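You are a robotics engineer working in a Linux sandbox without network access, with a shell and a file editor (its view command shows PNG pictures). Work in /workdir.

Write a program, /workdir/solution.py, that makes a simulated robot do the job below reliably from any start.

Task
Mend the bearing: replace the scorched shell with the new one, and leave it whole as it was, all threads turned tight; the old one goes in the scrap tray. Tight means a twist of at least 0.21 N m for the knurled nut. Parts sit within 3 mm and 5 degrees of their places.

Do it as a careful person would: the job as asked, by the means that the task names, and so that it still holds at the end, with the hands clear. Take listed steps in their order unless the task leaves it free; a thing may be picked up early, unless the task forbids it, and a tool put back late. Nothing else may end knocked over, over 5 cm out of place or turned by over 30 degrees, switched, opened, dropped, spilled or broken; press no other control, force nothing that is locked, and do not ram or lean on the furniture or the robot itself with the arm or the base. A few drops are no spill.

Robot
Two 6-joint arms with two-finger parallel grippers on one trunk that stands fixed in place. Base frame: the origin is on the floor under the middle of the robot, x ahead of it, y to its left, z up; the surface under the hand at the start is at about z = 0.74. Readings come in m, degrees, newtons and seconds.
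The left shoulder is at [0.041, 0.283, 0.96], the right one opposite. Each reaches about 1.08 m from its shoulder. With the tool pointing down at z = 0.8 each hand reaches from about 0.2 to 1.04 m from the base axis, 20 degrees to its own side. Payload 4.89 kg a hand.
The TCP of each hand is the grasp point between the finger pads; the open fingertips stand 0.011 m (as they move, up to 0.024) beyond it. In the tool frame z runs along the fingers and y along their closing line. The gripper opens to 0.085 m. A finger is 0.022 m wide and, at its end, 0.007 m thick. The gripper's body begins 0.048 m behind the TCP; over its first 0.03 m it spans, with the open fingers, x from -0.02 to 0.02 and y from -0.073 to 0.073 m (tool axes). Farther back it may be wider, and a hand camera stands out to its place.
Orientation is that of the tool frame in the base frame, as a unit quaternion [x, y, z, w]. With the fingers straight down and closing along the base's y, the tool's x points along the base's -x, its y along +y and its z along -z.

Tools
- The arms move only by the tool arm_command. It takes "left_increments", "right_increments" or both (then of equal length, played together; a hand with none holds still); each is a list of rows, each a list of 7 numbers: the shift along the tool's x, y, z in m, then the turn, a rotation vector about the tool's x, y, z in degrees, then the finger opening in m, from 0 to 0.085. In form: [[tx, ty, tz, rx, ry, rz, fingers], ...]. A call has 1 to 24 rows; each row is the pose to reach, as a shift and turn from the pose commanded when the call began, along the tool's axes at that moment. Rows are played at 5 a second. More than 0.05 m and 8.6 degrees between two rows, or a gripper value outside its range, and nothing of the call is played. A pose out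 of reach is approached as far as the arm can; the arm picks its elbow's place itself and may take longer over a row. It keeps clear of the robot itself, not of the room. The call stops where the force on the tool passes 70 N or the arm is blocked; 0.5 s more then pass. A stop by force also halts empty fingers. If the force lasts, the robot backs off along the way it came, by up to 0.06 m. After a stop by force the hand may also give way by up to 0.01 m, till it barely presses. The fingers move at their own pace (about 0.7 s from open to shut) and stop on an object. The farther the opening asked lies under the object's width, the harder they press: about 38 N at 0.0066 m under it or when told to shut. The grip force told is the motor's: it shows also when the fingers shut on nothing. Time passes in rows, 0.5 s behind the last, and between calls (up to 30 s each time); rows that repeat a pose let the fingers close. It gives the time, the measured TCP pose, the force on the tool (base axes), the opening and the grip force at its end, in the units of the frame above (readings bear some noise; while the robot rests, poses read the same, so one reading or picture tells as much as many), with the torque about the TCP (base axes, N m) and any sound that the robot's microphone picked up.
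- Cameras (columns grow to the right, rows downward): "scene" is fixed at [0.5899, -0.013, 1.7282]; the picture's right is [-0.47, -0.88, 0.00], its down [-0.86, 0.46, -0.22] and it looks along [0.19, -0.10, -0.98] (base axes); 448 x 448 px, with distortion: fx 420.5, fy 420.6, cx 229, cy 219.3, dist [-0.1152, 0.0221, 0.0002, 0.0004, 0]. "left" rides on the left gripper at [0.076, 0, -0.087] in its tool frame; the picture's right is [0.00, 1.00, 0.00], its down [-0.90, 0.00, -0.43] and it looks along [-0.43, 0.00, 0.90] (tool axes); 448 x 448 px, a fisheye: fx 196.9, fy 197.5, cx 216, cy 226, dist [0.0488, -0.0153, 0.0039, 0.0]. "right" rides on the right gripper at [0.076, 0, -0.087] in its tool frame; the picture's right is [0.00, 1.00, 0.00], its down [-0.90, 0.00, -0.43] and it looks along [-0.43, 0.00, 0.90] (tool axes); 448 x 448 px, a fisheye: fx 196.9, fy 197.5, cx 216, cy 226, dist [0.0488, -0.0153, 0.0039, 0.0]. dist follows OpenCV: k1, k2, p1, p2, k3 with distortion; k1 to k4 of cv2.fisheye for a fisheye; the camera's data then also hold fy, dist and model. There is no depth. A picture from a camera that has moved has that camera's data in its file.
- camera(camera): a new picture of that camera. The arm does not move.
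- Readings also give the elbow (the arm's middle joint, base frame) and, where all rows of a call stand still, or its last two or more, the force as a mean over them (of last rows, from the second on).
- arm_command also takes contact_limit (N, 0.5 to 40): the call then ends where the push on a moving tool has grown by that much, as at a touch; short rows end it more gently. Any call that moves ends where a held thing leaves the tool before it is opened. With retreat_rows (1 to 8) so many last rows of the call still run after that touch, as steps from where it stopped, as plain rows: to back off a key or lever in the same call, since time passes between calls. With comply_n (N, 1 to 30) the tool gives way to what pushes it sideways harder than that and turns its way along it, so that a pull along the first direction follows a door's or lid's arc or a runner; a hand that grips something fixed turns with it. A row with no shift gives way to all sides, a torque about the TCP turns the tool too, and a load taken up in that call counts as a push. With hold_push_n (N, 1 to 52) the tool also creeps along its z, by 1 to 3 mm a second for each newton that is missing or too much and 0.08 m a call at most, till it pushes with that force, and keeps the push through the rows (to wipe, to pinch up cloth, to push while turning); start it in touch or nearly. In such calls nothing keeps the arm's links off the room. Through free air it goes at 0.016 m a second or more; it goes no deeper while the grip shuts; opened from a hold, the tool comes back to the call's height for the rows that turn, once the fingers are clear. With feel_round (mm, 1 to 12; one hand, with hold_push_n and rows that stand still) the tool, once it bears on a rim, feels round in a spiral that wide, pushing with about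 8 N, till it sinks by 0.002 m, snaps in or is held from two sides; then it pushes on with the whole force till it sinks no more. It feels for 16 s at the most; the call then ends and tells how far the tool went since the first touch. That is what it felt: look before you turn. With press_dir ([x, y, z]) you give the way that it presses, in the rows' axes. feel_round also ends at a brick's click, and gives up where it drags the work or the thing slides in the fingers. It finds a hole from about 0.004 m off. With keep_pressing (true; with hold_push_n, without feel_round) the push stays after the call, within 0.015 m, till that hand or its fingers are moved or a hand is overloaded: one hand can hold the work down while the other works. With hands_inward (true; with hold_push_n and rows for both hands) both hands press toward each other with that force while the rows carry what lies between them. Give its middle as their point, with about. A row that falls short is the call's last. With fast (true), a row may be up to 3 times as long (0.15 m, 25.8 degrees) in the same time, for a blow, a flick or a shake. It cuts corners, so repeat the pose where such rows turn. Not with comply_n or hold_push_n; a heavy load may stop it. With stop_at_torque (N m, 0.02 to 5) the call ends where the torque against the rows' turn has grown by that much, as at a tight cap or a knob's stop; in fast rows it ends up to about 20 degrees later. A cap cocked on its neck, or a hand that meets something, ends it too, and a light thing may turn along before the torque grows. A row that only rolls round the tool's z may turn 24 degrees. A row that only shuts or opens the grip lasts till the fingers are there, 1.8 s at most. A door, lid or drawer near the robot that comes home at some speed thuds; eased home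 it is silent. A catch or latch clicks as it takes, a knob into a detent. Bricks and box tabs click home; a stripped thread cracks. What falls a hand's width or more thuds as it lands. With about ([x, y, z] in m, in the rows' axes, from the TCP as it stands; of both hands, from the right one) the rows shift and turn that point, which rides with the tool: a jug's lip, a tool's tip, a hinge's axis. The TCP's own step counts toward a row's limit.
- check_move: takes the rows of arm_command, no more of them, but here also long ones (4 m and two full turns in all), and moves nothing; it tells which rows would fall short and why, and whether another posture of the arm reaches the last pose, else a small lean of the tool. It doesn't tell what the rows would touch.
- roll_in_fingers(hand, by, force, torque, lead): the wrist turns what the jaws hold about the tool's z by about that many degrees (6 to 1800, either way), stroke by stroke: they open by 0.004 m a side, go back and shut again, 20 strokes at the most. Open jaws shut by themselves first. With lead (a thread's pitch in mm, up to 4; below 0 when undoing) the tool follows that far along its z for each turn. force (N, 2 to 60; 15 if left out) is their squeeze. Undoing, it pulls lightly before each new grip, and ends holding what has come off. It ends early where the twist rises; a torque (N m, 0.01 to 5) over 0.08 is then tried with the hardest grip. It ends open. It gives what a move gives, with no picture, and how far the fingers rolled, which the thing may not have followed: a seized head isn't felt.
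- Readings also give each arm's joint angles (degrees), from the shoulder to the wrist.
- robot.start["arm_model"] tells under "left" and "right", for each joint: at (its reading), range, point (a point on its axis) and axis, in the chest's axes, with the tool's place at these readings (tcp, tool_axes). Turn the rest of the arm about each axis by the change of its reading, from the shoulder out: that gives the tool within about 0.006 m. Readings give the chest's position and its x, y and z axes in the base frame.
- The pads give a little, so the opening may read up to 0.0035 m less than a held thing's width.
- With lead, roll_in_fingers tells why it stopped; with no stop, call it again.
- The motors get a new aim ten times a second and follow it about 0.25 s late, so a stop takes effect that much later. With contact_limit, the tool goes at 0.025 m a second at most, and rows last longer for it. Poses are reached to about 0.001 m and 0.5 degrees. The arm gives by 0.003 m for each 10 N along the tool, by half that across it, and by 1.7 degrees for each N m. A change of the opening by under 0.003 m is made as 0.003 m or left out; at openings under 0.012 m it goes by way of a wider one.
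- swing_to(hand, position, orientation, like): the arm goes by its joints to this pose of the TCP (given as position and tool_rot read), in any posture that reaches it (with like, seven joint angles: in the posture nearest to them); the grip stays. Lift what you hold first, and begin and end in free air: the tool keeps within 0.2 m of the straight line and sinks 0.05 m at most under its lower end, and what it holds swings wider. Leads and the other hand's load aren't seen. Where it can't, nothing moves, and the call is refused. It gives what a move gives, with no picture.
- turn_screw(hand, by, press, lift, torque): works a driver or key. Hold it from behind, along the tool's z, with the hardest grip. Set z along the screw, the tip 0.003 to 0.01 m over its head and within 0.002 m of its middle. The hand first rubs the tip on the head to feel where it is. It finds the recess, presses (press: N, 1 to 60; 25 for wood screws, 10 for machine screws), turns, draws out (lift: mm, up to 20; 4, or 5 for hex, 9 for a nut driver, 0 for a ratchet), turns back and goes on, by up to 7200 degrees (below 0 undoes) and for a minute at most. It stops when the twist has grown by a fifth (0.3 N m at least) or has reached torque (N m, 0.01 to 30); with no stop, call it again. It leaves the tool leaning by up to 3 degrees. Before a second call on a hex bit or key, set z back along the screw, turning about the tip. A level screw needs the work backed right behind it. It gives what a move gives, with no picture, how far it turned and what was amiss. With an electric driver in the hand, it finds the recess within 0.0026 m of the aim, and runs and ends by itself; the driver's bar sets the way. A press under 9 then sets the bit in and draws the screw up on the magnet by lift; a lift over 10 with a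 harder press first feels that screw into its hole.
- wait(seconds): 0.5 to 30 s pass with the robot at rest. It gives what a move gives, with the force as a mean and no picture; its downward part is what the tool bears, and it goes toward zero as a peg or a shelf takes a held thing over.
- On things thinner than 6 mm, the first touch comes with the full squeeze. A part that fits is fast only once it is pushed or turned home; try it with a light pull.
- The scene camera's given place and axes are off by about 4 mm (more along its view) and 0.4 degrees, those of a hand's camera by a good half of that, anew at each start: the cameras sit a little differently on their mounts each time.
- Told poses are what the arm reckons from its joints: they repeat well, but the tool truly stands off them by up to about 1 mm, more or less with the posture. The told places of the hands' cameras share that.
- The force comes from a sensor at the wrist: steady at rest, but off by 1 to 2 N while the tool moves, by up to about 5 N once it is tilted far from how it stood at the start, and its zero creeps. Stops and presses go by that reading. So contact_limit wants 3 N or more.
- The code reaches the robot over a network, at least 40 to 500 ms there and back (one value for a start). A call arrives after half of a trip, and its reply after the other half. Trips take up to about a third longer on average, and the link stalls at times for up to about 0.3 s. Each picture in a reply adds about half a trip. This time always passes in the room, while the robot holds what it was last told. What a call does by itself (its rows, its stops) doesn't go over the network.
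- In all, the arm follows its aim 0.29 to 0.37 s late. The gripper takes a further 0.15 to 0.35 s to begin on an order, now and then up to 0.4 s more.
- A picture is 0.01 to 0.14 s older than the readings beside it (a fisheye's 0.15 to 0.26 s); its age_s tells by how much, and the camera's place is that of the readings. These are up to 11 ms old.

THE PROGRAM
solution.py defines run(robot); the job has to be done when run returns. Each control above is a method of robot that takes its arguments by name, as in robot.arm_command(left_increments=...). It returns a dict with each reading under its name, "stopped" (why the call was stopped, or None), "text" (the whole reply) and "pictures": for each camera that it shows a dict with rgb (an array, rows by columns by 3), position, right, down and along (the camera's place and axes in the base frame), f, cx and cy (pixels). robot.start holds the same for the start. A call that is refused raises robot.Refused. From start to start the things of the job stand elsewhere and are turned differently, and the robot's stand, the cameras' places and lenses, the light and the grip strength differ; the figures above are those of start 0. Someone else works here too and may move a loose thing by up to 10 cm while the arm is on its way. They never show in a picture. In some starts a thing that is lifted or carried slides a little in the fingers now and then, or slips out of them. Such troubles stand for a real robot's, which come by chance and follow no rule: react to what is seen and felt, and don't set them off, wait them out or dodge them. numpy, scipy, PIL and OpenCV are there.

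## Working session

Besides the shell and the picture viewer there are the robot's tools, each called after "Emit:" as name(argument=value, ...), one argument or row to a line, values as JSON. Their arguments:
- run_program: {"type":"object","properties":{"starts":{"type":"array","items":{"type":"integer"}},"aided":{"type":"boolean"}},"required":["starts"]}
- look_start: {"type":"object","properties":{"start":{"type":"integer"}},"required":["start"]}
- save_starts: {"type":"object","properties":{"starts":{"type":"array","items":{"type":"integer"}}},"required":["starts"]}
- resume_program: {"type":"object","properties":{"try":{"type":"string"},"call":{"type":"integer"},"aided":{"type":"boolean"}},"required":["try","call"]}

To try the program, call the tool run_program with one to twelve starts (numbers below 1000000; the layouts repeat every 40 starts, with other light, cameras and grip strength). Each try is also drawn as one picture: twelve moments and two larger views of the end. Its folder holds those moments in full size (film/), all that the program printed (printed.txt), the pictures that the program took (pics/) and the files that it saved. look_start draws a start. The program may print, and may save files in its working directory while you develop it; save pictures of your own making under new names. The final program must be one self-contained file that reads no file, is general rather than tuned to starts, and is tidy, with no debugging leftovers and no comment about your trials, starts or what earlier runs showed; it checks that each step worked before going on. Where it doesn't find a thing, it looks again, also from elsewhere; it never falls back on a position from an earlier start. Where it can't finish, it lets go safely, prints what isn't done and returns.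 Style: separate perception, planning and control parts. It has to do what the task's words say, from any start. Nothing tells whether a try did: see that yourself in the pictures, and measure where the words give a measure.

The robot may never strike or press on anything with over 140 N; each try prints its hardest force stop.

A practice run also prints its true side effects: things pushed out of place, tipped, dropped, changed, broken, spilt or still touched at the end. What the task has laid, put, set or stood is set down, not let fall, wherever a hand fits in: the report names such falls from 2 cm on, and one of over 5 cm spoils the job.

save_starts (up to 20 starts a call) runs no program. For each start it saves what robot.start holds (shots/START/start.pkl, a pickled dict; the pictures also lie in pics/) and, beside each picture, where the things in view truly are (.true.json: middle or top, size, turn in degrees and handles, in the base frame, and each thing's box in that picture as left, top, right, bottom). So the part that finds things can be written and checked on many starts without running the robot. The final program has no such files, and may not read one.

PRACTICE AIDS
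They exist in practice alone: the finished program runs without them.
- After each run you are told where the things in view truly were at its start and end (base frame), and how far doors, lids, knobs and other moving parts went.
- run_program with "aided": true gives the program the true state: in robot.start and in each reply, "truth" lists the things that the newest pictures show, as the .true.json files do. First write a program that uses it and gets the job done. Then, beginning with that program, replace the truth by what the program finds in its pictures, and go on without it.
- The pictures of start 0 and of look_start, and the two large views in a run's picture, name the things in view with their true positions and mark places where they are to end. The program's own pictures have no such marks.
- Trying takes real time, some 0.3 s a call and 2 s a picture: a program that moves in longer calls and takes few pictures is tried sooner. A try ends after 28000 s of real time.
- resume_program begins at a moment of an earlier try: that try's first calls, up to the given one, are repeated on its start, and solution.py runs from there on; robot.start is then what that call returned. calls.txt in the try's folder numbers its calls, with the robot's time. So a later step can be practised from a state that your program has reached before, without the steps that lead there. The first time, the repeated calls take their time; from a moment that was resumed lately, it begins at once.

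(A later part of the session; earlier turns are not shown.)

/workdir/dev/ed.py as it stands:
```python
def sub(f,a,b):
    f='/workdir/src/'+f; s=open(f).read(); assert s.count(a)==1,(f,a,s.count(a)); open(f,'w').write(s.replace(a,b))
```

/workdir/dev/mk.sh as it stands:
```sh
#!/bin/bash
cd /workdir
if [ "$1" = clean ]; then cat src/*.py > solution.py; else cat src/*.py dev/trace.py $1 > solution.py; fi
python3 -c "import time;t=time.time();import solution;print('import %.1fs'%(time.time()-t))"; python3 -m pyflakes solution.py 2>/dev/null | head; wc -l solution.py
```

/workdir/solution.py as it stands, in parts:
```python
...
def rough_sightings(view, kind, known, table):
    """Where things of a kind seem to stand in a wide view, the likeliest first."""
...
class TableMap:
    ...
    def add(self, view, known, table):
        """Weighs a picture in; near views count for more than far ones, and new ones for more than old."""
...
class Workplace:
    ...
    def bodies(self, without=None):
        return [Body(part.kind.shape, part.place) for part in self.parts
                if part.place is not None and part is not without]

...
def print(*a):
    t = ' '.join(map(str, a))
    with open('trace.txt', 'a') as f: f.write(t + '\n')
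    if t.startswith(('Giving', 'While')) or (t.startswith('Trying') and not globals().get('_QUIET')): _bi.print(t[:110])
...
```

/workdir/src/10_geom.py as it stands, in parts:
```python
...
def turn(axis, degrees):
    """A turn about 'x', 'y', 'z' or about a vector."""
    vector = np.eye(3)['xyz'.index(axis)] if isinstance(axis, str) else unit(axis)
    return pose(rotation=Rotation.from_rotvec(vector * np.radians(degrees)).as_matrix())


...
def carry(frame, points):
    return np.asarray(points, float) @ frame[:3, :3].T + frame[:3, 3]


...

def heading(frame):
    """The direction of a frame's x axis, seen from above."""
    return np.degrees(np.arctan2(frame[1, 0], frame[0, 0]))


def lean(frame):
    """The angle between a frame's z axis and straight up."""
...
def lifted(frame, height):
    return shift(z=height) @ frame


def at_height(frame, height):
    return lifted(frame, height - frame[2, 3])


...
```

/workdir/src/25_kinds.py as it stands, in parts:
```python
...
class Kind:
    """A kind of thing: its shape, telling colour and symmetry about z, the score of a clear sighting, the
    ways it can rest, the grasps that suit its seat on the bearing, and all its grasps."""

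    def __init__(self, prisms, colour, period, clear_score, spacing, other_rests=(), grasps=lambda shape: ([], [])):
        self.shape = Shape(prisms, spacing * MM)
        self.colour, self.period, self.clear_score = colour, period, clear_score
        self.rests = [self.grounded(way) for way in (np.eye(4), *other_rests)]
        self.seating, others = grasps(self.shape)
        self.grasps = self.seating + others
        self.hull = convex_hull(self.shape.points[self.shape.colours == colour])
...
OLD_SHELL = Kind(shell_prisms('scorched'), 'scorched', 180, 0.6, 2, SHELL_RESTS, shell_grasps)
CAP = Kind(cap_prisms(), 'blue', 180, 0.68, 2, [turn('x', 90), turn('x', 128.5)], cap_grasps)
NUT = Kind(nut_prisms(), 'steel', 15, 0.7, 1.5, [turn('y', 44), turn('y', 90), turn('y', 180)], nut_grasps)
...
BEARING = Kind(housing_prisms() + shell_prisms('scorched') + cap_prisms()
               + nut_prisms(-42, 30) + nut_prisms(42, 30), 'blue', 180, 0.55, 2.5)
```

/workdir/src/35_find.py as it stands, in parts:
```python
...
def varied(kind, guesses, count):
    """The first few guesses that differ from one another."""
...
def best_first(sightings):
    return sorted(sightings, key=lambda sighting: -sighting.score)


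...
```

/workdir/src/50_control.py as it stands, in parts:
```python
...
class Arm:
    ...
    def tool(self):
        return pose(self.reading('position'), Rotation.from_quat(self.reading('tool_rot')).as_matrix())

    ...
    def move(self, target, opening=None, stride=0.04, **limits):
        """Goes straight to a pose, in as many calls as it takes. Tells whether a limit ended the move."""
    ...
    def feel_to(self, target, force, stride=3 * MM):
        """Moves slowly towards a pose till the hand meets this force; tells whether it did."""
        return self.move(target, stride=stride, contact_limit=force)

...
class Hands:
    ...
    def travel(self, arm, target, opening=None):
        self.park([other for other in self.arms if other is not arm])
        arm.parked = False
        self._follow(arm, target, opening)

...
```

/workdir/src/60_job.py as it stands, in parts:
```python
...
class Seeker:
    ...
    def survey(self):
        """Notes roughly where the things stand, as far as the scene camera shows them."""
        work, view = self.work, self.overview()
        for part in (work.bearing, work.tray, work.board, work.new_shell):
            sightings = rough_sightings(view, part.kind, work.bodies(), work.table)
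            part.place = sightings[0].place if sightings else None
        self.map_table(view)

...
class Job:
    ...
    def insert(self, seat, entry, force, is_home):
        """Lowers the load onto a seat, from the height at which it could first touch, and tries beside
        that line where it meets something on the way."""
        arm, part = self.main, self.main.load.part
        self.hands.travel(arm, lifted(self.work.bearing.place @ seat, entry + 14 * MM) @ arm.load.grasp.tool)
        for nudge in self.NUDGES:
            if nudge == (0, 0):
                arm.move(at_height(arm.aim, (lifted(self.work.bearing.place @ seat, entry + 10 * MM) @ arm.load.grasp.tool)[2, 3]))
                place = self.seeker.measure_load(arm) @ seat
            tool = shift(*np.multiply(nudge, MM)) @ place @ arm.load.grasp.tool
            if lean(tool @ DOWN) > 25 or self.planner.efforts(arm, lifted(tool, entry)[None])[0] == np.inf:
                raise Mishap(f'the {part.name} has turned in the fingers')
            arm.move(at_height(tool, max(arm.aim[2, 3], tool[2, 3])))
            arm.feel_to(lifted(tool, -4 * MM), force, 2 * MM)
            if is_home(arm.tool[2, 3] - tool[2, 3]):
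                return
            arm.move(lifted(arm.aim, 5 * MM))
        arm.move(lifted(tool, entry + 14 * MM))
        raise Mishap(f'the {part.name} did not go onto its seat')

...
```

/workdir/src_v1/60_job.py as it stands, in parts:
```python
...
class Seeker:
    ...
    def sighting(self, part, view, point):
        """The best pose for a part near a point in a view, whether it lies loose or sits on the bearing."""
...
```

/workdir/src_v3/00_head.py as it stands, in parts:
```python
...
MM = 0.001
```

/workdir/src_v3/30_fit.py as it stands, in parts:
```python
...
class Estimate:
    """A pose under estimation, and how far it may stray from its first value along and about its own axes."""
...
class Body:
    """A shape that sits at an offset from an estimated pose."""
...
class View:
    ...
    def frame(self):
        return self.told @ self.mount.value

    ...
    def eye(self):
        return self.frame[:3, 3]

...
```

Emit:
resume_program(
  try="014_start26",
  call=336,
  aided=true,
)

```text
start 26: the program ran to its end; ended at 1082 s after 74 calls; force stops 0; side effects: none; picture: runs/022_start26/film.png
truly, at the start (base frame, m): new shell middle [0.754, -0.252, 0.761], turned 107.0 degrees; bearing cap middle [0.81, -0.01, 0.808], turned -90.0 degrees; knurled nut middle [0.81, 0.032, 0.824], turned -90.0 degrees; knurled nut middle [0.81, -0.052, 0.824], turned -90.0 degrees; scorched shell middle [0.81, -0.01, 0.8], turned -90.0 degrees; scrap tray top [0.78, 0.175, 0.744], turned -90.0 degrees; parts board middle [0.754, -0.172, 0.747], turned -103.0 degrees; scrap tray middle [0.78, 0.175, 0.756], turned -90.0 degrees
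truly, at the end (base frame, m): new shell middle [0.81, -0.01, 0.8], turned 90.0 degrees; bearing cap middle [0.811, -0.01, 0.808], turned -90.0 degrees; knurled nut middle [0.737, 0.092, 0.748], turned -3.0 degrees; knurled nut middle [0.705, 0.05, 0.748], turned 29.0 degrees; scorched shell middle [0.779, 0.179, 0.758], turned -92.0 degrees; scrap tray top [0.78, 0.179, 0.744], turned -92.0 degrees
Trying again: there was no way to take the cap where it lay.
```

```bash
cd /workdir; python3 - <<'EOF'
exec(open('dev/ed.py').read())
sub('60_job.py','sightings = rough_sightings(view, part.kind, work.bodies(), work.table)','sightings = rough_sightings(view, part.kind, work.bodies(part), work.table)')
EOF
awk 'length>120 {print FILENAME":"FNR": "$0}' src/*.py; dev/mk.sh clean; python3 - <<'EOF'
import ast,re,collections
s=open('/workdir/solution.py').read(); t=ast.parse(s)
names=set()
for n in ast.walk(t):
    if isinstance(n,(ast.FunctionDef,ast.ClassDef)): names.add(n.name)
    if isinstance(n,ast.Name) and isinstance(n.ctx,ast.Store) and n.id.isupper(): names.add(n.id)
    if isinstance(n,ast.Attribute) and isinstance(n.ctx,ast.Store): names.add(n.attr)
for n in sorted(names):
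    if len(re.findall(r'\b'+n+r'\b',s))<2: print('unused',n)
EOF
```

```text
src/40_plan.py:117:             steps = np.linalg.solve(slopes @ slopes.swapaxes(1, 2) + 1e-4 * np.eye(6), slopes @ misses[..., None])[..., 0]
src/50_control.py:259:         arm.feel_to(lifted(arm.aim, self.planner.work.table - 10 * MM - carry(arm.aim, arm.solid)[:, 2].min()), self.TOUCH)
src/60_job.py:77:         return [sighting for sighting in varied(kind, best_first(sightings), 8) if sighting.score > 0.4 * kind.clear_score]
src/60_job.py:130:         body = Body(BEARING.shape, Estimate(lifted(body.place, arm.tool[2, 3] - nut_top[2, 3]), (3, 3, 0), (0.2, 0.2, 3)))
src/60_job.py:328:                 arm.move(at_height(arm.aim, (lifted(self.work.bearing.place @ seat, entry + 10 * MM) @ arm.load.grasp.tool)[2, 3]))
import 7.1s
2052 solution.py
unused heading
unused run
```

```bash
cd /workdir; cat > /tmp/e.py <<'EOF'
exec(open('dev/ed.py').read())
sub('40_plan.py','''            steps = np.linalg.solve(slopes @ slopes.swapaxes(1, 2) + 1e-4 * np.eye(6), slopes @ misses[..., None])[..., 0]
''','''            damped = slopes @ slopes.swapaxes(1, 2) + 1e-4 * np.eye(6)
            steps = np.linalg.solve(damped, slopes @ misses[..., None])[..., 0]
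''')
sub('50_control.py','''        arm.feel_to(lifted(arm.aim, self.planner.work.table - 10 * MM - carry(arm.aim, arm.solid)[:, 2].min()), self.TOUCH)
''','''        height = carry(arm.aim, arm.solid)[:, 2].min() - self.planner.work.table
        arm.feel_to(lifted(arm.aim, -height - 10 * MM), self.TOUCH)
''')
sub('60_job.py','''        return [sighting for sighting in varied(kind, best_first(sightings), 8) if sighting.score > 0.4 * kind.clear_score]
''','''        sightings = [sighting for sighting in sightings if sighting.score > 0.4 * kind.clear_score]
        return varied(kind, best_first(sightings), 8)
''')
sub('60_job.py','''        body = Body(BEARING.shape, Estimate(lifted(body.place, arm.tool[2, 3] - nut_top[2, 3]), (3, 3, 0), (0.2, 0.2, 3)))
''','''        felt = lifted(body.place, arm.tool[2, 3] - nut_top[2, 3])
        body = Body(BEARING.shape, Estimate(felt, (3, 3, 0), (0.2, 0.2, 3)))
''')
sub('60_job.py','''        self.hands.travel(arm, lifted(self.work.bearing.place @ seat, entry + 14 * MM) @ arm.load.grasp.tool)
        for nudge in self.NUDGES:
            if nudge == (0, 0):
                arm.move(at_height(arm.aim, (lifted(self.work.bearing.place @ seat, entry + 10 * MM) @ arm.load.grasp.tool)[2, 3]))
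''','''        above = lifted(self.work.bearing.place @ seat, entry + 10 * MM)
        self.hands.travel(arm, lifted(above, 4 * MM) @ arm.load.grasp.tool)
        for nudge in self.NUDGES:
            if nudge == (0, 0):
                arm.move(at_height(arm.aim, (above @ arm.load.grasp.tool)[2, 3]))
''')
sub('60_job.py','''        """Lowers the load onto a seat, from the height at which it could first touch, and tries beside
        that line where it meets something on the way."""''','''        """Lowers the load onto a seat, from the height at which it could first touch. Where it meets something
        on the way, its place in the fingers is measured anew, and then it is tried a little to each side."""''')
sub('10_geom.py','''def heading(frame):
    """The direction of a frame's x axis, seen from above."""
    return np.degrees(np.arctan2(frame[1, 0], frame[0, 0]))


''','')
EOF
python3 /tmp/e.py
sed -i '0,/^import pickle as _pk/s//def heading(frame): return np.degrees(np.arctan2(frame[1, 0], frame[0, 0]))\nimport pickle as _pk/' dev/trace.py
echo 'def heading(frame): return np.degrees(np.arctan2(frame[1, 0], frame[0, 0]))' >> dev/base.py
cp -r src src_v4; dev/mk.sh dev/drop.py
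```

```text
import 6.5s
2162 solution.py
```

Emit:
run_program(
  starts=[33,34,35,36,1,2,27,21,24,25],
  aided=true,
)

```text
start 33: the program ran to its end; ended at 974 s after 456 calls; force stops 0; side effects: none; picture: runs/023_start33/film.png
truly, at the start (base frame, m): new shell middle [0.766, -0.254, 0.754], turned 179.0 degrees; bearing cap middle [0.81, -0.01, 0.808], turned -90.0 degrees; knurled nut middle [0.81, 0.032, 0.824], turned -90.0 degrees; knurled nut middle [0.81, -0.052, 0.824], turned -90.0 degrees; scorched shell middle [0.81, -0.01, 0.8], turned -90.0 degrees; scrap tray top [0.78, 0.175, 0.744], turned -90.0 degrees; parts board middle [0.77, -0.175, 0.747], turned -90.0 degrees; scrap tray middle [0.78, 0.175, 0.756], turned -90.0 degrees
truly, at the end (base frame, m): new shell middle [0.81, -0.01, 0.8], turned -90.0 degrees; bearing cap middle [0.81, -0.01, 0.808], turned -90.0 degrees; knurled nut middle [0.81, 0.032, 0.824], turned 3.0 degrees; knurled nut middle [0.81, -0.052, 0.824], turned 10.0 degrees; scorched shell middle [0.781, 0.18, 0.758], turned 150.0 degrees; scrap tray top [0.78, 0.18, 0.744], turned -91.0 degrees

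start 34: the program ran to its end; ended at 1095 s after 457 calls; force stops 0; side effects: none; picture: runs/023_start34/film.png
truly, at the start (base frame, m): new shell middle [0.689, -0.223, 0.754], turned -95.0 degrees; bearing cap middle [0.81, -0.01, 0.808], turned -90.0 degrees; knurled nut middle [0.81, 0.032, 0.824], turned -90.0 degrees; knurled nut middle [0.81, -0.052, 0.824], turned -90.0 degrees; scorched shell middle [0.81, -0.01, 0.8], turned -90.0 degrees; scrap tray top [0.78, 0.175, 0.744], turned -90.0 degrees; scrap tray middle [0.78, 0.175, 0.756], turned -90.0 degrees; parts board middle [0.77, -0.175, 0.747], turned -90.0 degrees
truly, at the end (base frame, m): new shell middle [0.81, -0.01, 0.8], turned -90.0 degrees; bearing cap middle [0.81, -0.009, 0.808], turned -90.0 degrees; knurled nut middle [0.81, 0.032, 0.824], turned 88.0 degrees; knurled nut middle [0.81, -0.052, 0.824], turned 49.0 degrees; scorched shell middle [0.78, 0.175, 0.758], turned -90.0 degrees; scrap tray top [0.78, 0.175, 0.744], turned -90.0 degrees

start 35: the program ran to its end; ended at 455 s after 225 calls; force stops 0; side effects: bar nut is still touched; picture: runs/023_start35/film.png
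truly, at the start (base frame, m): new shell middle [0.86, -0.122, 0.754], turned -8.0 degrees; bearing cap middle [0.81, -0.01, 0.808], turned -90.0 degrees; knurled nut middle [0.81, 0.032, 0.824], turned -90.0 degrees; knurled nut middle [0.81, -0.052, 0.824], turned -90.0 degrees; scorched shell middle [0.81, -0.01, 0.8], turned -90.0 degrees; scrap tray top [0.78, 0.175, 0.744], turned -90.0 degrees; scrap tray middle [0.78, 0.175, 0.756], turned -90.0 degrees; parts board middle [0.77, -0.175, 0.747], turned -90.0 degrees
truly, at the end (base frame, m): new shell middle [0.86, -0.122, 0.754], turned -8.0 degrees; bearing cap middle [0.81, -0.01, 0.808], turned -90.0 degrees; knurled nut middle [0.81, 0.032, 0.824], turned -90.0 degrees; knurled nut middle [0.158, 0.029, 0.061], turned 162.0 degrees; scorched shell middle [0.81, -0.01, 0.8], turned -90.0 degrees; scrap tray top [0.78, 0.175, 0.744], turned -90.0 degrees
Giving up: the first nut was not found. Not done: unscrew the first nut; unscrew the second nut; take the cap

start 36: the program ran to its end; ended at 1239 s after 527 calls; force stops 0; side effects: none; picture: runs/023_start36/film.png
truly, at the start (base frame, m): new shell middle [0.864, -0.056, 0.754], turned 177.0 degrees; bearing cap middle [0.81, 0.04, 0.808], turned -90.0 degrees; knurled nut middle [0.81, 0.082, 0.824], turned -90.0 degrees; knurled nut middle [0.81, -0.002, 0.824], turned -90.0 degrees; scorched shell middle [0.81, 0.04, 0.8], turned -90.0 degrees; scrap tray top [0.78, 0.225, 0.744], turned -90.0 degrees; scrap tray middle [0.78, 0.225, 0.756], turned -90.0 degrees; parts board middle [0.77, -0.125, 0.747], turned -90.0 degrees
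truly, at the end (base frame, m): new shell middle [0.81, 0.04, 0.8], turned -90.0 degrees; bearing cap middle [0.81, 0.04, 0.808], turned -90.0 degrees; knurled nut middle [0.81, 0.082, 0.824], turned 89.0 degrees; knurled nut middle [0.81, -0.002, 0.824], turned 124.0 degrees; scorched shell middle [0.78, 0.225, 0.758], turned -60.0 degrees; scrap tray top [0.78, 0.225, 0.744], turned -90.0 degrees; scrap tray middle [0.78, 0.225, 0.756], turned -90.0 degrees

start 1: the program ran to its end; ended at 845 s after 399 calls; force stops 0; side effects: none; picture: runs/023_start1/film.png
truly, at the start (base frame, m): new shell middle [0.894, -0.104, 0.754], turned -149.0 degrees; bearing cap middle [0.81, -0.01, 0.808], turned -90.0 degrees; knurled nut middle [0.81, 0.032, 0.824], turned -90.0 degrees; knurled nut middle [0.81, -0.052, 0.824], turned -90.0 degrees; scorched shell middle [0.81, -0.01, 0.8], turned -90.0 degrees; scrap tray top [0.78, 0.175, 0.744], turned -90.0 degrees; parts board middle [0.77, -0.175, 0.747], turned -90.0 degrees; scrap tray middle [0.78, 0.175, 0.756], turned -90.0 degrees
truly, at the end (base frame, m): new shell middle [0.811, -0.01, 0.8], turned -90.0 degrees; bearing cap middle [0.81, -0.01, 0.808], turned -90.0 degrees; knurled nut middle [0.81, 0.032, 0.824], turned -55.0 degrees; knurled nut middle [0.81, -0.052, 0.824], turned 24.0 degrees; scorched shell middle [0.78, 0.175, 0.758], turned -90.0 degrees; scrap tray top [0.78, 0.175, 0.744], turned -90.0 degrees

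start 2: the program ran to its end; ended at 936 s after 411 calls; force stops 0; side effects: none; picture: runs/023_start2/film.png
truly, at the start (base frame, m): new shell middle [0.565, -0.052, 0.754], turned -92.0 degrees; bearing cap middle [0.61, 0.01, 0.808], turned 0.0 degrees; knurled nut middle [0.568, 0.01, 0.824], turned 0.0 degrees; knurled nut middle [0.652, 0.01, 0.824], turned 0.0 degrees; scorched shell middle [0.61, 0.01, 0.8], turned 0.0 degrees; scrap tray top [0.425, -0.02, 0.744], turned 0.0 degrees; leaflet middle [0.617, 0.235, 0.873], turned 14.0 degrees
truly, at the end (base frame, m): new shell middle [0.61, 0.01, 0.8], turned 0.0 degrees; bearing cap middle [0.61, 0.01, 0.808], turned 0.0 degrees; knurled nut middle [0.568, 0.01, 0.824], turned 138.0 degrees; knurled nut middle [0.652, 0.01, 0.824], turned -154.0 degrees; scorched shell middle [0.425, -0.018, 0.758], turned 0.0 degrees; scrap tray top [0.425, -0.02, 0.744], turned 0.0 degrees; leaflet middle [0.617, 0.235, 0.873], turned 14.0 degrees

start 27: the program ran to its end; ended at 1260 s after 490 calls; force stops 0; side effects: none; picture: runs/023_start27/film.png
truly, at the start (base frame, m): new shell middle [0.725, 0.006, 0.754], turned -117.0 degrees; bearing cap middle [0.81, 0.09, 0.808], turned -90.0 degrees; knurled nut middle [0.81, 0.132, 0.824], turned -90.0 degrees; knurled nut middle [0.81, 0.048, 0.824], turned -90.0 degrees; scorched shell middle [0.81, 0.09, 0.8], turned -90.0 degrees; scrap tray top [0.78, 0.275, 0.744], turned -90.0 degrees; scrap tray middle [0.78, 0.275, 0.756], turned -90.0 degrees; parts board middle [0.77, -0.075, 0.747], turned -90.0 degrees
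truly, at the end (base frame, m): new shell middle [0.81, 0.09, 0.8], turned -90.0 degrees; bearing cap middle [0.81, 0.091, 0.808], turned -90.0 degrees; knurled nut middle [0.81, 0.132, 0.824], turned -108.0 degrees; knurled nut middle [0.81, 0.048, 0.824], turned -67.0 degrees; scorched shell middle [0.781, 0.279, 0.769], turned 90.0 degrees; scrap tray top [0.78, 0.275, 0.744], turned -90.0 degrees; scrap tray middle [0.78, 0.275, 0.756], turned -90.0 degrees

start 21: the program ran to its end; ended at 774 s after 413 calls; force stops 0; side effects: none; picture: runs/023_start21/film.png
truly, at the start (base frame, m): new shell middle [0.657, -0.096, 0.762], turned -77.0 degrees; bearing cap middle [0.81, -0.01, 0.808], turned -90.0 degrees; knurled nut middle [0.81, 0.032, 0.824], turned -90.0 degrees; knurled nut middle [0.81, -0.052, 0.824], turned -90.0 degrees; scorched shell middle [0.81, -0.01, 0.8], turned -90.0 degrees; scrap tray top [0.78, 0.175, 0.744], turned -90.0 degrees; scrap tray middle [0.78, 0.175, 0.756], turned -90.0 degrees; parts board middle [0.699, -0.057, 0.747], turned -127.0 degrees
truly, at the end (base frame, m): new shell middle [0.81, -0.01, 0.8], turned -90.0 degrees; bearing cap middle [0.81, -0.01, 0.808], turned -90.0 degrees; knurled nut middle [0.81, 0.032, 0.824], turned -36.0 degrees; knurled nut middle [0.81, -0.052, 0.824], turned 18.0 degrees; scorched shell middle [0.781, 0.174, 0.758], turned -90.0 degrees; scrap tray top [0.78, 0.175, 0.744], turned -90.0 degrees

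start 24: the program ran to its end; ended at 814 s after 377 calls; force stops 0; side effects: none; picture: runs/023_start24/film.png
truly, at the start (base frame, m): new shell middle [0.804, -0.108, 0.768], turned -91.0 degrees; bearing cap middle [0.81, -0.01, 0.808], turned -90.0 degrees; knurled nut middle [0.81, 0.032, 0.824], turned -90.0 degrees; knurled nut middle [0.81, -0.052, 0.824], turned -90.0 degrees; scorched shell middle [0.81, -0.01, 0.8], turned -90.0 degrees; scrap tray top [0.78, 0.175, 0.744], turned -90.0 degrees; parts board middle [0.814, -0.153, 0.747], turned -56.0 degrees; scrap tray middle [0.78, 0.175, 0.756], turned -90.0 degrees
truly, at the end (base frame, m): new shell middle [0.81, -0.01, 0.8], turned 90.0 degrees; bearing cap middle [0.81, -0.01, 0.808], turned -90.0 degrees; knurled nut middle [0.81, 0.032, 0.824], turned 6.0 degrees; knurled nut middle [0.81, -0.052, 0.824], turned 42.0 degrees; scorched shell middle [0.782, 0.174, 0.758], turned -90.0 degrees; scrap tray top [0.78, 0.175, 0.744], turned -90.0 degrees

start 25: the program ran to its end; ended at 849 s after 322 calls; force stops 0; side effects: none; picture: runs/023_start25/film.png
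truly, at the start (base frame, m): new shell middle [0.669, -0.149, 0.761], turned 180.0 degrees; bearing cap middle [0.81, 0.04, 0.808], turned -90.0 degrees; knurled nut middle [0.81, 0.082, 0.824], turned -90.0 degrees; knurled nut middle [0.81, -0.002, 0.824], turned -90.0 degrees; scorched shell middle [0.81, 0.04, 0.8], turned -90.0 degrees; scrap tray top [0.78, 0.225, 0.744], turned -90.0 degrees; parts board middle [0.74, -0.124, 0.747], turned -71.0 degrees; scrap tray middle [0.78, 0.225, 0.756], turned -90.0 degrees
truly, at the end (base frame, m): new shell middle [0.81, 0.04, 0.8], turned -90.0 degrees; bearing cap middle [0.696, 0.192, 0.767], turned 68.0 degrees; knurled nut middle [0.851, 0.097, 0.754], turned 131.0 degrees; knurled nut middle [0.714, -0.017, 0.748], turned 74.0 degrees; scorched shell middle [0.751, 0.228, 0.758], turned -114.0 degrees; scrap tray top [0.734, 0.206, 0.744], turned -101.0 degrees; scrap tray middle [0.734, 0.206, 0.756], turned -101.0 degrees
Giving up: it failed too often. Not done: put the cap on; screw the first nut on tight; screw the second nut o
```

```bash
cd /workdir; grep -n "DROP\|Trying\|sighting\|transfer.*cost\|Done\|While" runs/023_start25/trace.txt | cut -c1-175 | tail -48; grep "DROP\|Trying\|sighting scorched\|transfer.*scorched.*cost" runs/023_start27/trace.txt | cut -c1-175; grep -A12 DROP runs/023_start35/trace.txt | cut -c1-150 | head -14
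```

```text
169:  sighting cap 0.76S mid [809.9, 40.6, 808.7] h90 l0 ['[0.811, 0.04, 0.808] y-90 t0'] next [] (3.5s)
179:Done: take the cap off.
188:  sighting scrap tray 0.60L mid [778.8, 229.1, 755.4] h90 l0 ['[0.78, 0.225, 0.756] y-90 t0'] next ['0.42'] (0.3s)
195:  sighting scorched shell 0.79L mid [779.3, 229.3, 757.7] h89 l0 ['[0.78, 0.228, 0.758] y-90 t0'] next ['0.37'] (1.9s)
198:  sighting scrap tray 0.61L mid [778.7, 229.0, 755.4] h90 l0 ['[0.78, 0.225, 0.756] y-90 t0'] next ['0.22'] (0.4s)
199:Done: put the scorched shell in the scrap tray.
202:  sighting new shell 0.60F mid [667.4, -148.3, 759.8] h-179 l17 ['[0.669, -0.149, 0.761] y180 t18'] next ['0.55'] (4.9s)
221:  sighting new shell 0.62F mid [667.6, -147.8, 761.3] h-180 l17 ['[0.669, -0.149, 0.761] y180 t18'] next ['0.52'] (6.4s)
240:  sighting new shell 0.62F mid [667.8, -147.5, 760.4] h180 l18 ['[0.669, -0.149, 0.761] y180 t18'] next ['0.44'] (6.0s)
241:  transfer left new shell cost 0.6 w45 take [659.5 -147.8 786.4] h-0.1 l17.8 put [808.9 41.2 785.4] h90.0 l0.0 (0.1s)
248:DROP new shell [762.0 -34.2 842.6] h0.0 l17.7
251:Trying again: the new shell slipped out of the fingers.
255:  sighting new shell 0.84F mid [764.2, -24.8, 762.0] h-163 l17 ['[0.765, -0.026, 0.761] y-162 t17'] next ['0.54'] (3.9s)
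274:  sighting new shell 0.75F mid [764.2, -24.7, 761.8] h17 l17 ['[0.765, -0.026, 0.761] y-162 t17'] next ['0.52'] (6.0s)
275:  transfer left new shell cost 0.6 w45 take [756.9 -27.8 787.9] h-162.9 l17.1 put [808.9 41.2 785.4] h90.0 l0.0 (0.1s)
294:  sighting new shell 0.81S mid [808.9, 41.4, 800.5] h90 l1 ['[0.81, 0.04, 0.8] y-90 t0'] next [] (4.6s)
295:Done: seat the new shell.
298:  sighting cap 0.98L mid [688.9, 86.8, 761.9] h90 l0 ['[0.69, 0.086, 0.762] y-90 t0'] next [] (1.9s)
299:  transfer left cap cost 0.8 w13 take [688.9 86.8 795.0] h-0.1 l0.0 put [808.9 41.2 785.4] h90.0 l0.0 (0.1s)
306:DROP cap [754.8 61.7 837.7] h89.9 l0.2
309:Trying again: the cap slipped out of the fingers.
313:  sighting cap 0.79F mid [755.3, 174.9, 779.5] h-85 l178 ['[0.756, 0.174, 0.78] y95 t179'] next ['0.38'] (4.0s)
333:  sighting cap 0.76F mid [755.0, 174.7, 779.9] h-85 l178 ['[0.756, 0.174, 0.78] y95 t179'] next ['0.50'] (4.5s)
349:Trying again: there was no way to take the cap where it lay.
352:  sighting cap 0.73F mid [739.8, 191.4, 770.3] h88 l160 ['[0.741, 0.19, 0.77] y88 t160'] next ['0.49'] (3.4s)
369:  sighting cap 0.76F mid [739.9, 191.5, 770.1] h88 l160 ['[0.741, 0.19, 0.77] y88 t160'] next ['0.52'] (5.1s)
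386:Trying again: there was no way to take the cap where it lay.
390:  sighting cap 0.77F mid [744.2, 145.0, 773.8] h-87 l156 ['[0.745, 0.144, 0.774] y93 t156'] next ['0.53'] (4.4s)
407:  sighting cap 0.78F mid [744.3, 145.1, 773.1] h-87 l157 ['[0.745, 0.144, 0.774] y93 t156'] next ['0.54'] (6.8s)
422:Trying again: there was no way to take the cap where it lay.
427:  sighting cap 0.76F mid [743.1, 158.4, 769.7] h-87 l161 ['[0.745, 0.157, 0.77] y93 t160'] next ['0.63'] (4.9s)
446:  sighting cap 0.77F mid [743.7, 158.4, 769.1] h93 l161 ['[0.745, 0.157, 0.77] y93 t160'] next ['0.55'] (7.1s)
463:Trying again: there was no way to take the cap where it lay.
467:  sighting cap 0.78F mid [706.3, 152.2, 769.6] h84 l160 ['[0.707, 0.151, 0.77] y84 t160'] next ['0.44'] (4.7s)
486:  sighting cap 0.79F mid [706.3, 152.2, 769.5] h84 l161 ['[0.707, 0.151, 0.77] y84 t160'] next ['0.58'] (6.7s)
503:Trying again: there was no way to take the cap where it lay.
507:  sighting cap 0.53F mid [697.3, 196.4, 780.2] h-111 l22 ['[0.696, 0.192, 0.767] y68 t163'] next ['0.47'] (4.4s)
525:  sighting cap 0.73F mid [694.7, 193.3, 767.1] h-112 l164 ['[0.696, 0.192, 0.767] y68 t163'] next ['0.48'] (6.5s)
539:Trying again: there was no way to take the cap where it lay.
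543:  sighting cap 0.63F mid [695.8, 197.3, 782.0] h-112 l17 ['[0.696, 0.192, 0.767] y68 t163'] next ['0.37'] (4.4s)
561:  sighting cap 0.82F mid [694.8, 193.2, 767.0] h-112 l163 ['[0.696, 0.192, 0.767] y68 t163'] next ['0.64'] (6.7s)
575:Trying again: there was no way to take the cap where it lay.
578:  sighting cap 0.63F mid [690.0, 195.3, 766.9] h-112 l160 ['[0.696, 0.192, 0.767] y68 t163'] next ['0.50'] (4.5s)
598:  sighting cap 0.78F mid [694.8, 193.1, 766.7] h-112 l164 ['[0.696, 0.192, 0.767] y68 t163'] next ['0.56'] (6.9s)
612:Trying again: there was no way to take the cap where it lay.
616:  sighting cap 0.45L mid [694.1, 193.6, 775.9] h69 l0 ['[0.696, 0.192, 0.767] y68 t163'] next ['0.45'] (4.8s)
636:  sighting cap 0.76F mid [694.8, 193.3, 766.6] h-112 l164 ['[0.696, 0.192, 0.767] y68 t163'] next ['0.55'] (6.3s)
646:Trying again: there was no way to take the cap where it lay.
DROP first nut [811.0 49.3 835.4] h118.0 l0.4
Trying again: the first nut slipped out of the fingers.
DROP second nut [838.3 147.3 837.3] h109.0 l0.2
Trying again: the second nut slipped out of the fingers.
DROP cap [809.9 91.4 833.4] h90.1 l0.1
Trying again: the cap slipped out of the fingers.
DROP scorched shell [807.7 127.2 836.1] h90.0 l0.2
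Trying again: the scorched shell slipped out of the fingers.
  sighting scorched shell 0.27F mid [821.2, 123.6, 809.6] h179 l20 ['[0.81, 0.117, 0.814] y-94 t79'] next ['0.25'] (13.5s)
  sighting scorched shell 0.34F mid [819.8, 120.5, 823.0] h14 l98 ['[0.81, 0.117, 0.814] y-94 t79'] next ['0.32'] (16.5s)
  sighting scorched shell 0.66F mid [811.3, 117.7, 814.2] h-94 l79 ['[0.81, 0.117, 0.814] y-94 t79'] next ['0.34'] (6.3s)
  transfer left scorched shell cost 0.6 w45 take [811.5 119.3 834.0] h-89.1 l10.5 put [766.5 275.9 768.9] h34.2 l90.0 (1.5s)
  sighting scorched shell 0.90L mid [782.6, 279.6, 768.9] h-101 l90 ['[0.781, 0.279, 0.769] y90 t90'] next ['0.45'] (5.8s)
  sighting scorched shell 0.89L mid [782.6, 279.6, 768.9] h-164 l90 ['[0.781, 0.279, 0.769] y90 t90'] next ['0.43'] (4.0s)
DROP new shell [727.0 8.6 787.5] h63.3 l0.1
Trying again: the new shell slipped out of the fingers.
DROP cap [916.4 228.0 785.8] h90.2 l0.5
Trying again: the cap slipped out of the fingers.
DROP first nut [706.5 152.7 782.7] h-96.4 l0.3
Trying again: the first nut slipped out of the fingers.
DROP second nut [863.2 150.5 837.5] h128.3 l179.9
Trying again: the second nut slipped out of the fingers.
  sighting scorched shell 0.93L mid [782.4, 279.1, 768.9] h101 l90 ['[0.781, 0.279, 0.769] y90 t90'] next ['0.44'] (1.5s)
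  sighting scorched shell 0.88L mid [782.3, 279.3, 768.9] h88 l90 ['[0.781, 0.279, 0.769] y90 t90'] next ['0.44'] (3.2s)
DROP first nut [766.6 -57.5 836.6] h111.6 l0.3
    #61 129.3 l n1 [766.9 -57.1 863.5] h141.6 l0.3 j6 166 F[0.3, 0.4, 0.3] Mz0.01 w36.4 g0   [('heard', 'thud, thud')]
    #62 130.7 l n1 [766.9 -57.1 863.4] h141.6 l0.3 j6 166 F[0.2, 0.6, 0.4] Mz0.01 w20.4 g0   [('heard', 'thud')]
Trying again: the first nut slipped out of the fingers.
    #64 132.9 l n1 [767.0 -57.1 888.2] h141.6 l0.3 j6 166 F[-0.5, 0.4, -0.3] Mz0.00 w20.4 g0   
    #65 135.0 l n3 [746.3 -23.2 887.6] h120.3 l0.2 j6 144 F[-0.1, -0.2, 0.7] Mz0.01 w85.1 g0   
  view 6 (#67) left
  sighting first nut 0.30L mid [609.0, 28.6, 751.5] h-149 l44 ['[0.81, 0.032, 0.824] y-90 t0', '[0.158, 0.029, 0.061] y162 t112'] next ['0.28'] (5.2s)
    #68 143.5 l n5 [589.1 62.7 887.8] h120.3 l0.3 j6 142 F[0.0, -0.1, 0.6] Mz0.01 w85.1 g0   
    #69 144.5 l n1 [588.5 63.4 870.2] h120.3 l0.1 j6 142 F[0.4, 0.2, 0.3] Mz0.02 w85.1 g0   
  view 7 (#71) left
  joint fit 0.18
  joint fit 0.20
```

View /workdir/runs/023_start25/film.png

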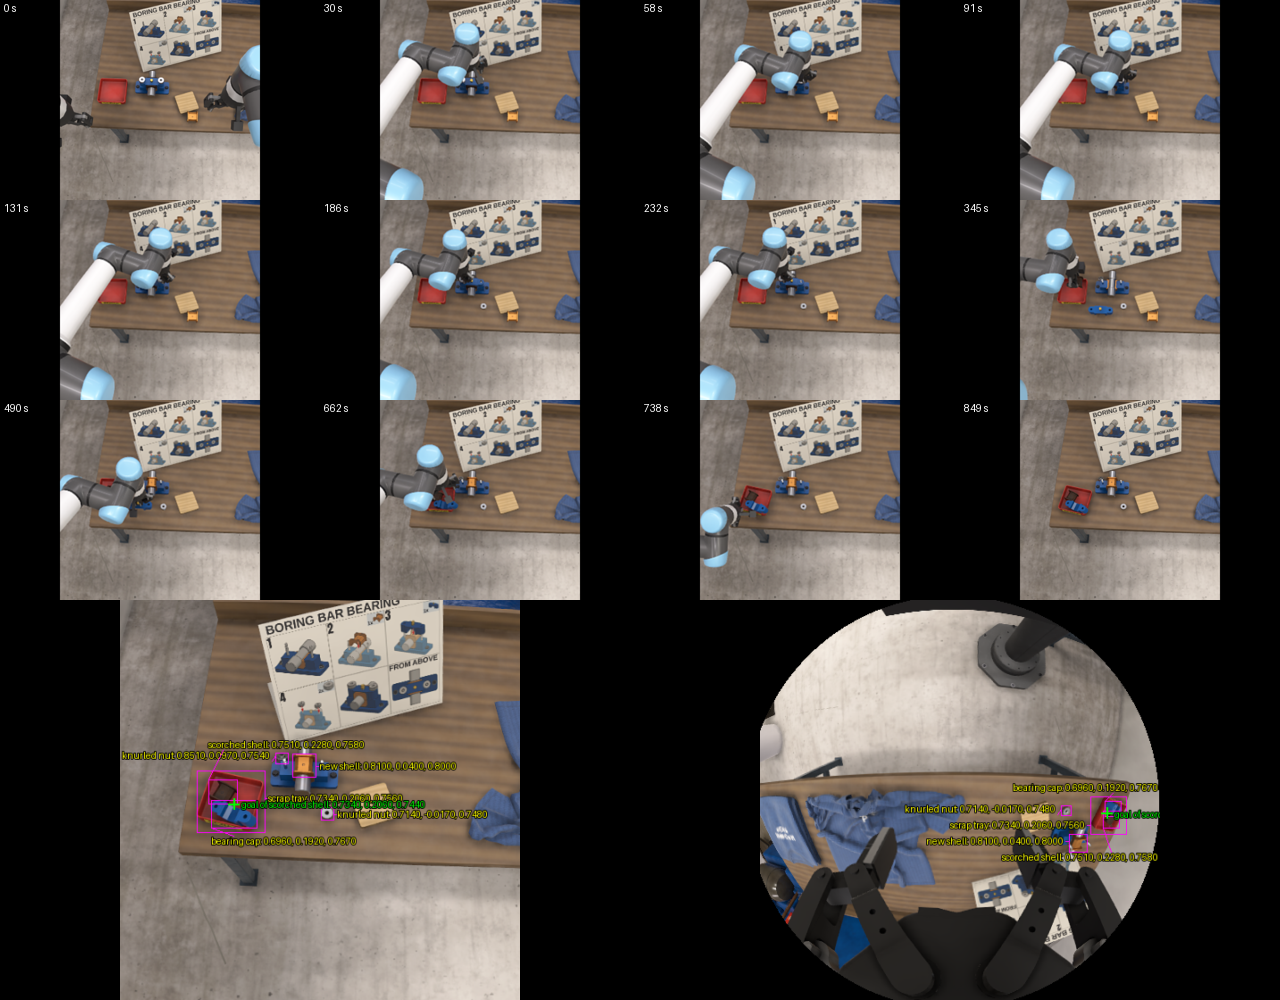

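```bash
cd /workdir; python3 - <<'EOF'
exec(open('dev/ed.py').read())
sub('25_kinds.py',"[turn('x', 90), turn('x', 128.5)], cap_grasps","[turn('x', 90), turn('x', 128.5), turn('x', 165)], cap_grasps")
sub('25_kinds.py',"    ways it can rest, the grasps","    ways it can be set down, the grasps")
EOF
sed -n 311,334p runs/023_start25/trace.txt | grep "view"; dev/mk.sh dev/resume.py; grep camera runs/023_start25/calls.txt | sed -n 21,26p
```

```text
  view 22 (#214) left
  view 23 (#218) left
import 7.0s
2153 solution.py
198 469.8 s camera
201 477.8 s camera
214 501.9 s camera
218 510.2 s camera
227 537.7 s camera
230 546.2 s camera
```

```bash
cd /workdir; ls; cat dev/mk.sh; cat dev/resume.py; wc -l src/*.py
```

```text
dev
pics
runs
shots
solution.py
src
src_v1
src_v2
src_v3
src_v4
start0
trace.txt
view
#!/bin/bash
cd /workdir
if [ "$1" = clean ]; then cat src/*.py > solution.py; else cat src/*.py dev/trace.py $1 > solution.py; fi
python3 -c "import time;t=time.time();import solution;print('import %.1fs'%(time.time()-t))"; python3 -m pyflakes solution.py 2>/dev/null | head; wc -l solution.py

# ---- development harness: goes on from a logged view ----
def run(robot):
    import json
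    c = json.load(open('/workdir/dev/resume.json')); L = _pk.load(open('/workdir/runs/%s/log.pkl' % c['run'], 'rb'))
    rob = _Rob(robot); st = dict(_pk.load(open('/workdir/shots/%d/start.pkl' % (int(c['run'].split('start')[1]) % 40), 'rb')))
    st.update({k: v for k, v in robot.wait(seconds=0.5).items() if k != 'pictures'}); rob.start = st
    job = Job(rob); w = job.work; e = L[c['view']]
    K = {p.name: p.kind for p in w.parts}; K['bearing'] = HOUSING
    for j, x in enumerate(L[:c['view']]):
        if j in (0, 2, 3, 4, 5) or j > c['view'] - 3:
            m = Estimate(x['mount'][0]); bl = [] if x['cam'] == 'scene' else [Body(Gripper(x['arms'][x['cam']][1]), x['arms'][x['cam']][0])]
            w.map.add(View(x['pic'], x['tint'], m, bl), [Body(K[n].shape, p) for n, p in (x if j else L[1])['places'].items() if p is not None], x['table'])
    w.table = e['table']; w.bearing.kind = HOUSING
    for p in w.parts: p.place, p.touched = e['places'][p.name], True
    job.hands.arms.sort(key=lambda a: a.hand != e['cam'])
    job.main.camera.mount = Estimate(e['mount'][0]); job.main.camera.tint = e['tint']; job.hands.arms[1].parked = True
    try:
        for name, step, arguments in job.steps()[c['step']:c['last']]:
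            job.persist(step, *arguments); print('Done:', name)
        job.wind_up()
    finally: _pk.dump(_LOG, open('log.pkl', 'wb'))
    16 src/00_head.py
   241 src/10_geom.py
   102 src/20_models.py
   110 src/25_kinds.py
   263 src/30_fit.py
   266 src/35_find.py
   318 src/40_plan.py
   332 src/50_control.py
   404 src/60_job.py
  2052 total
```

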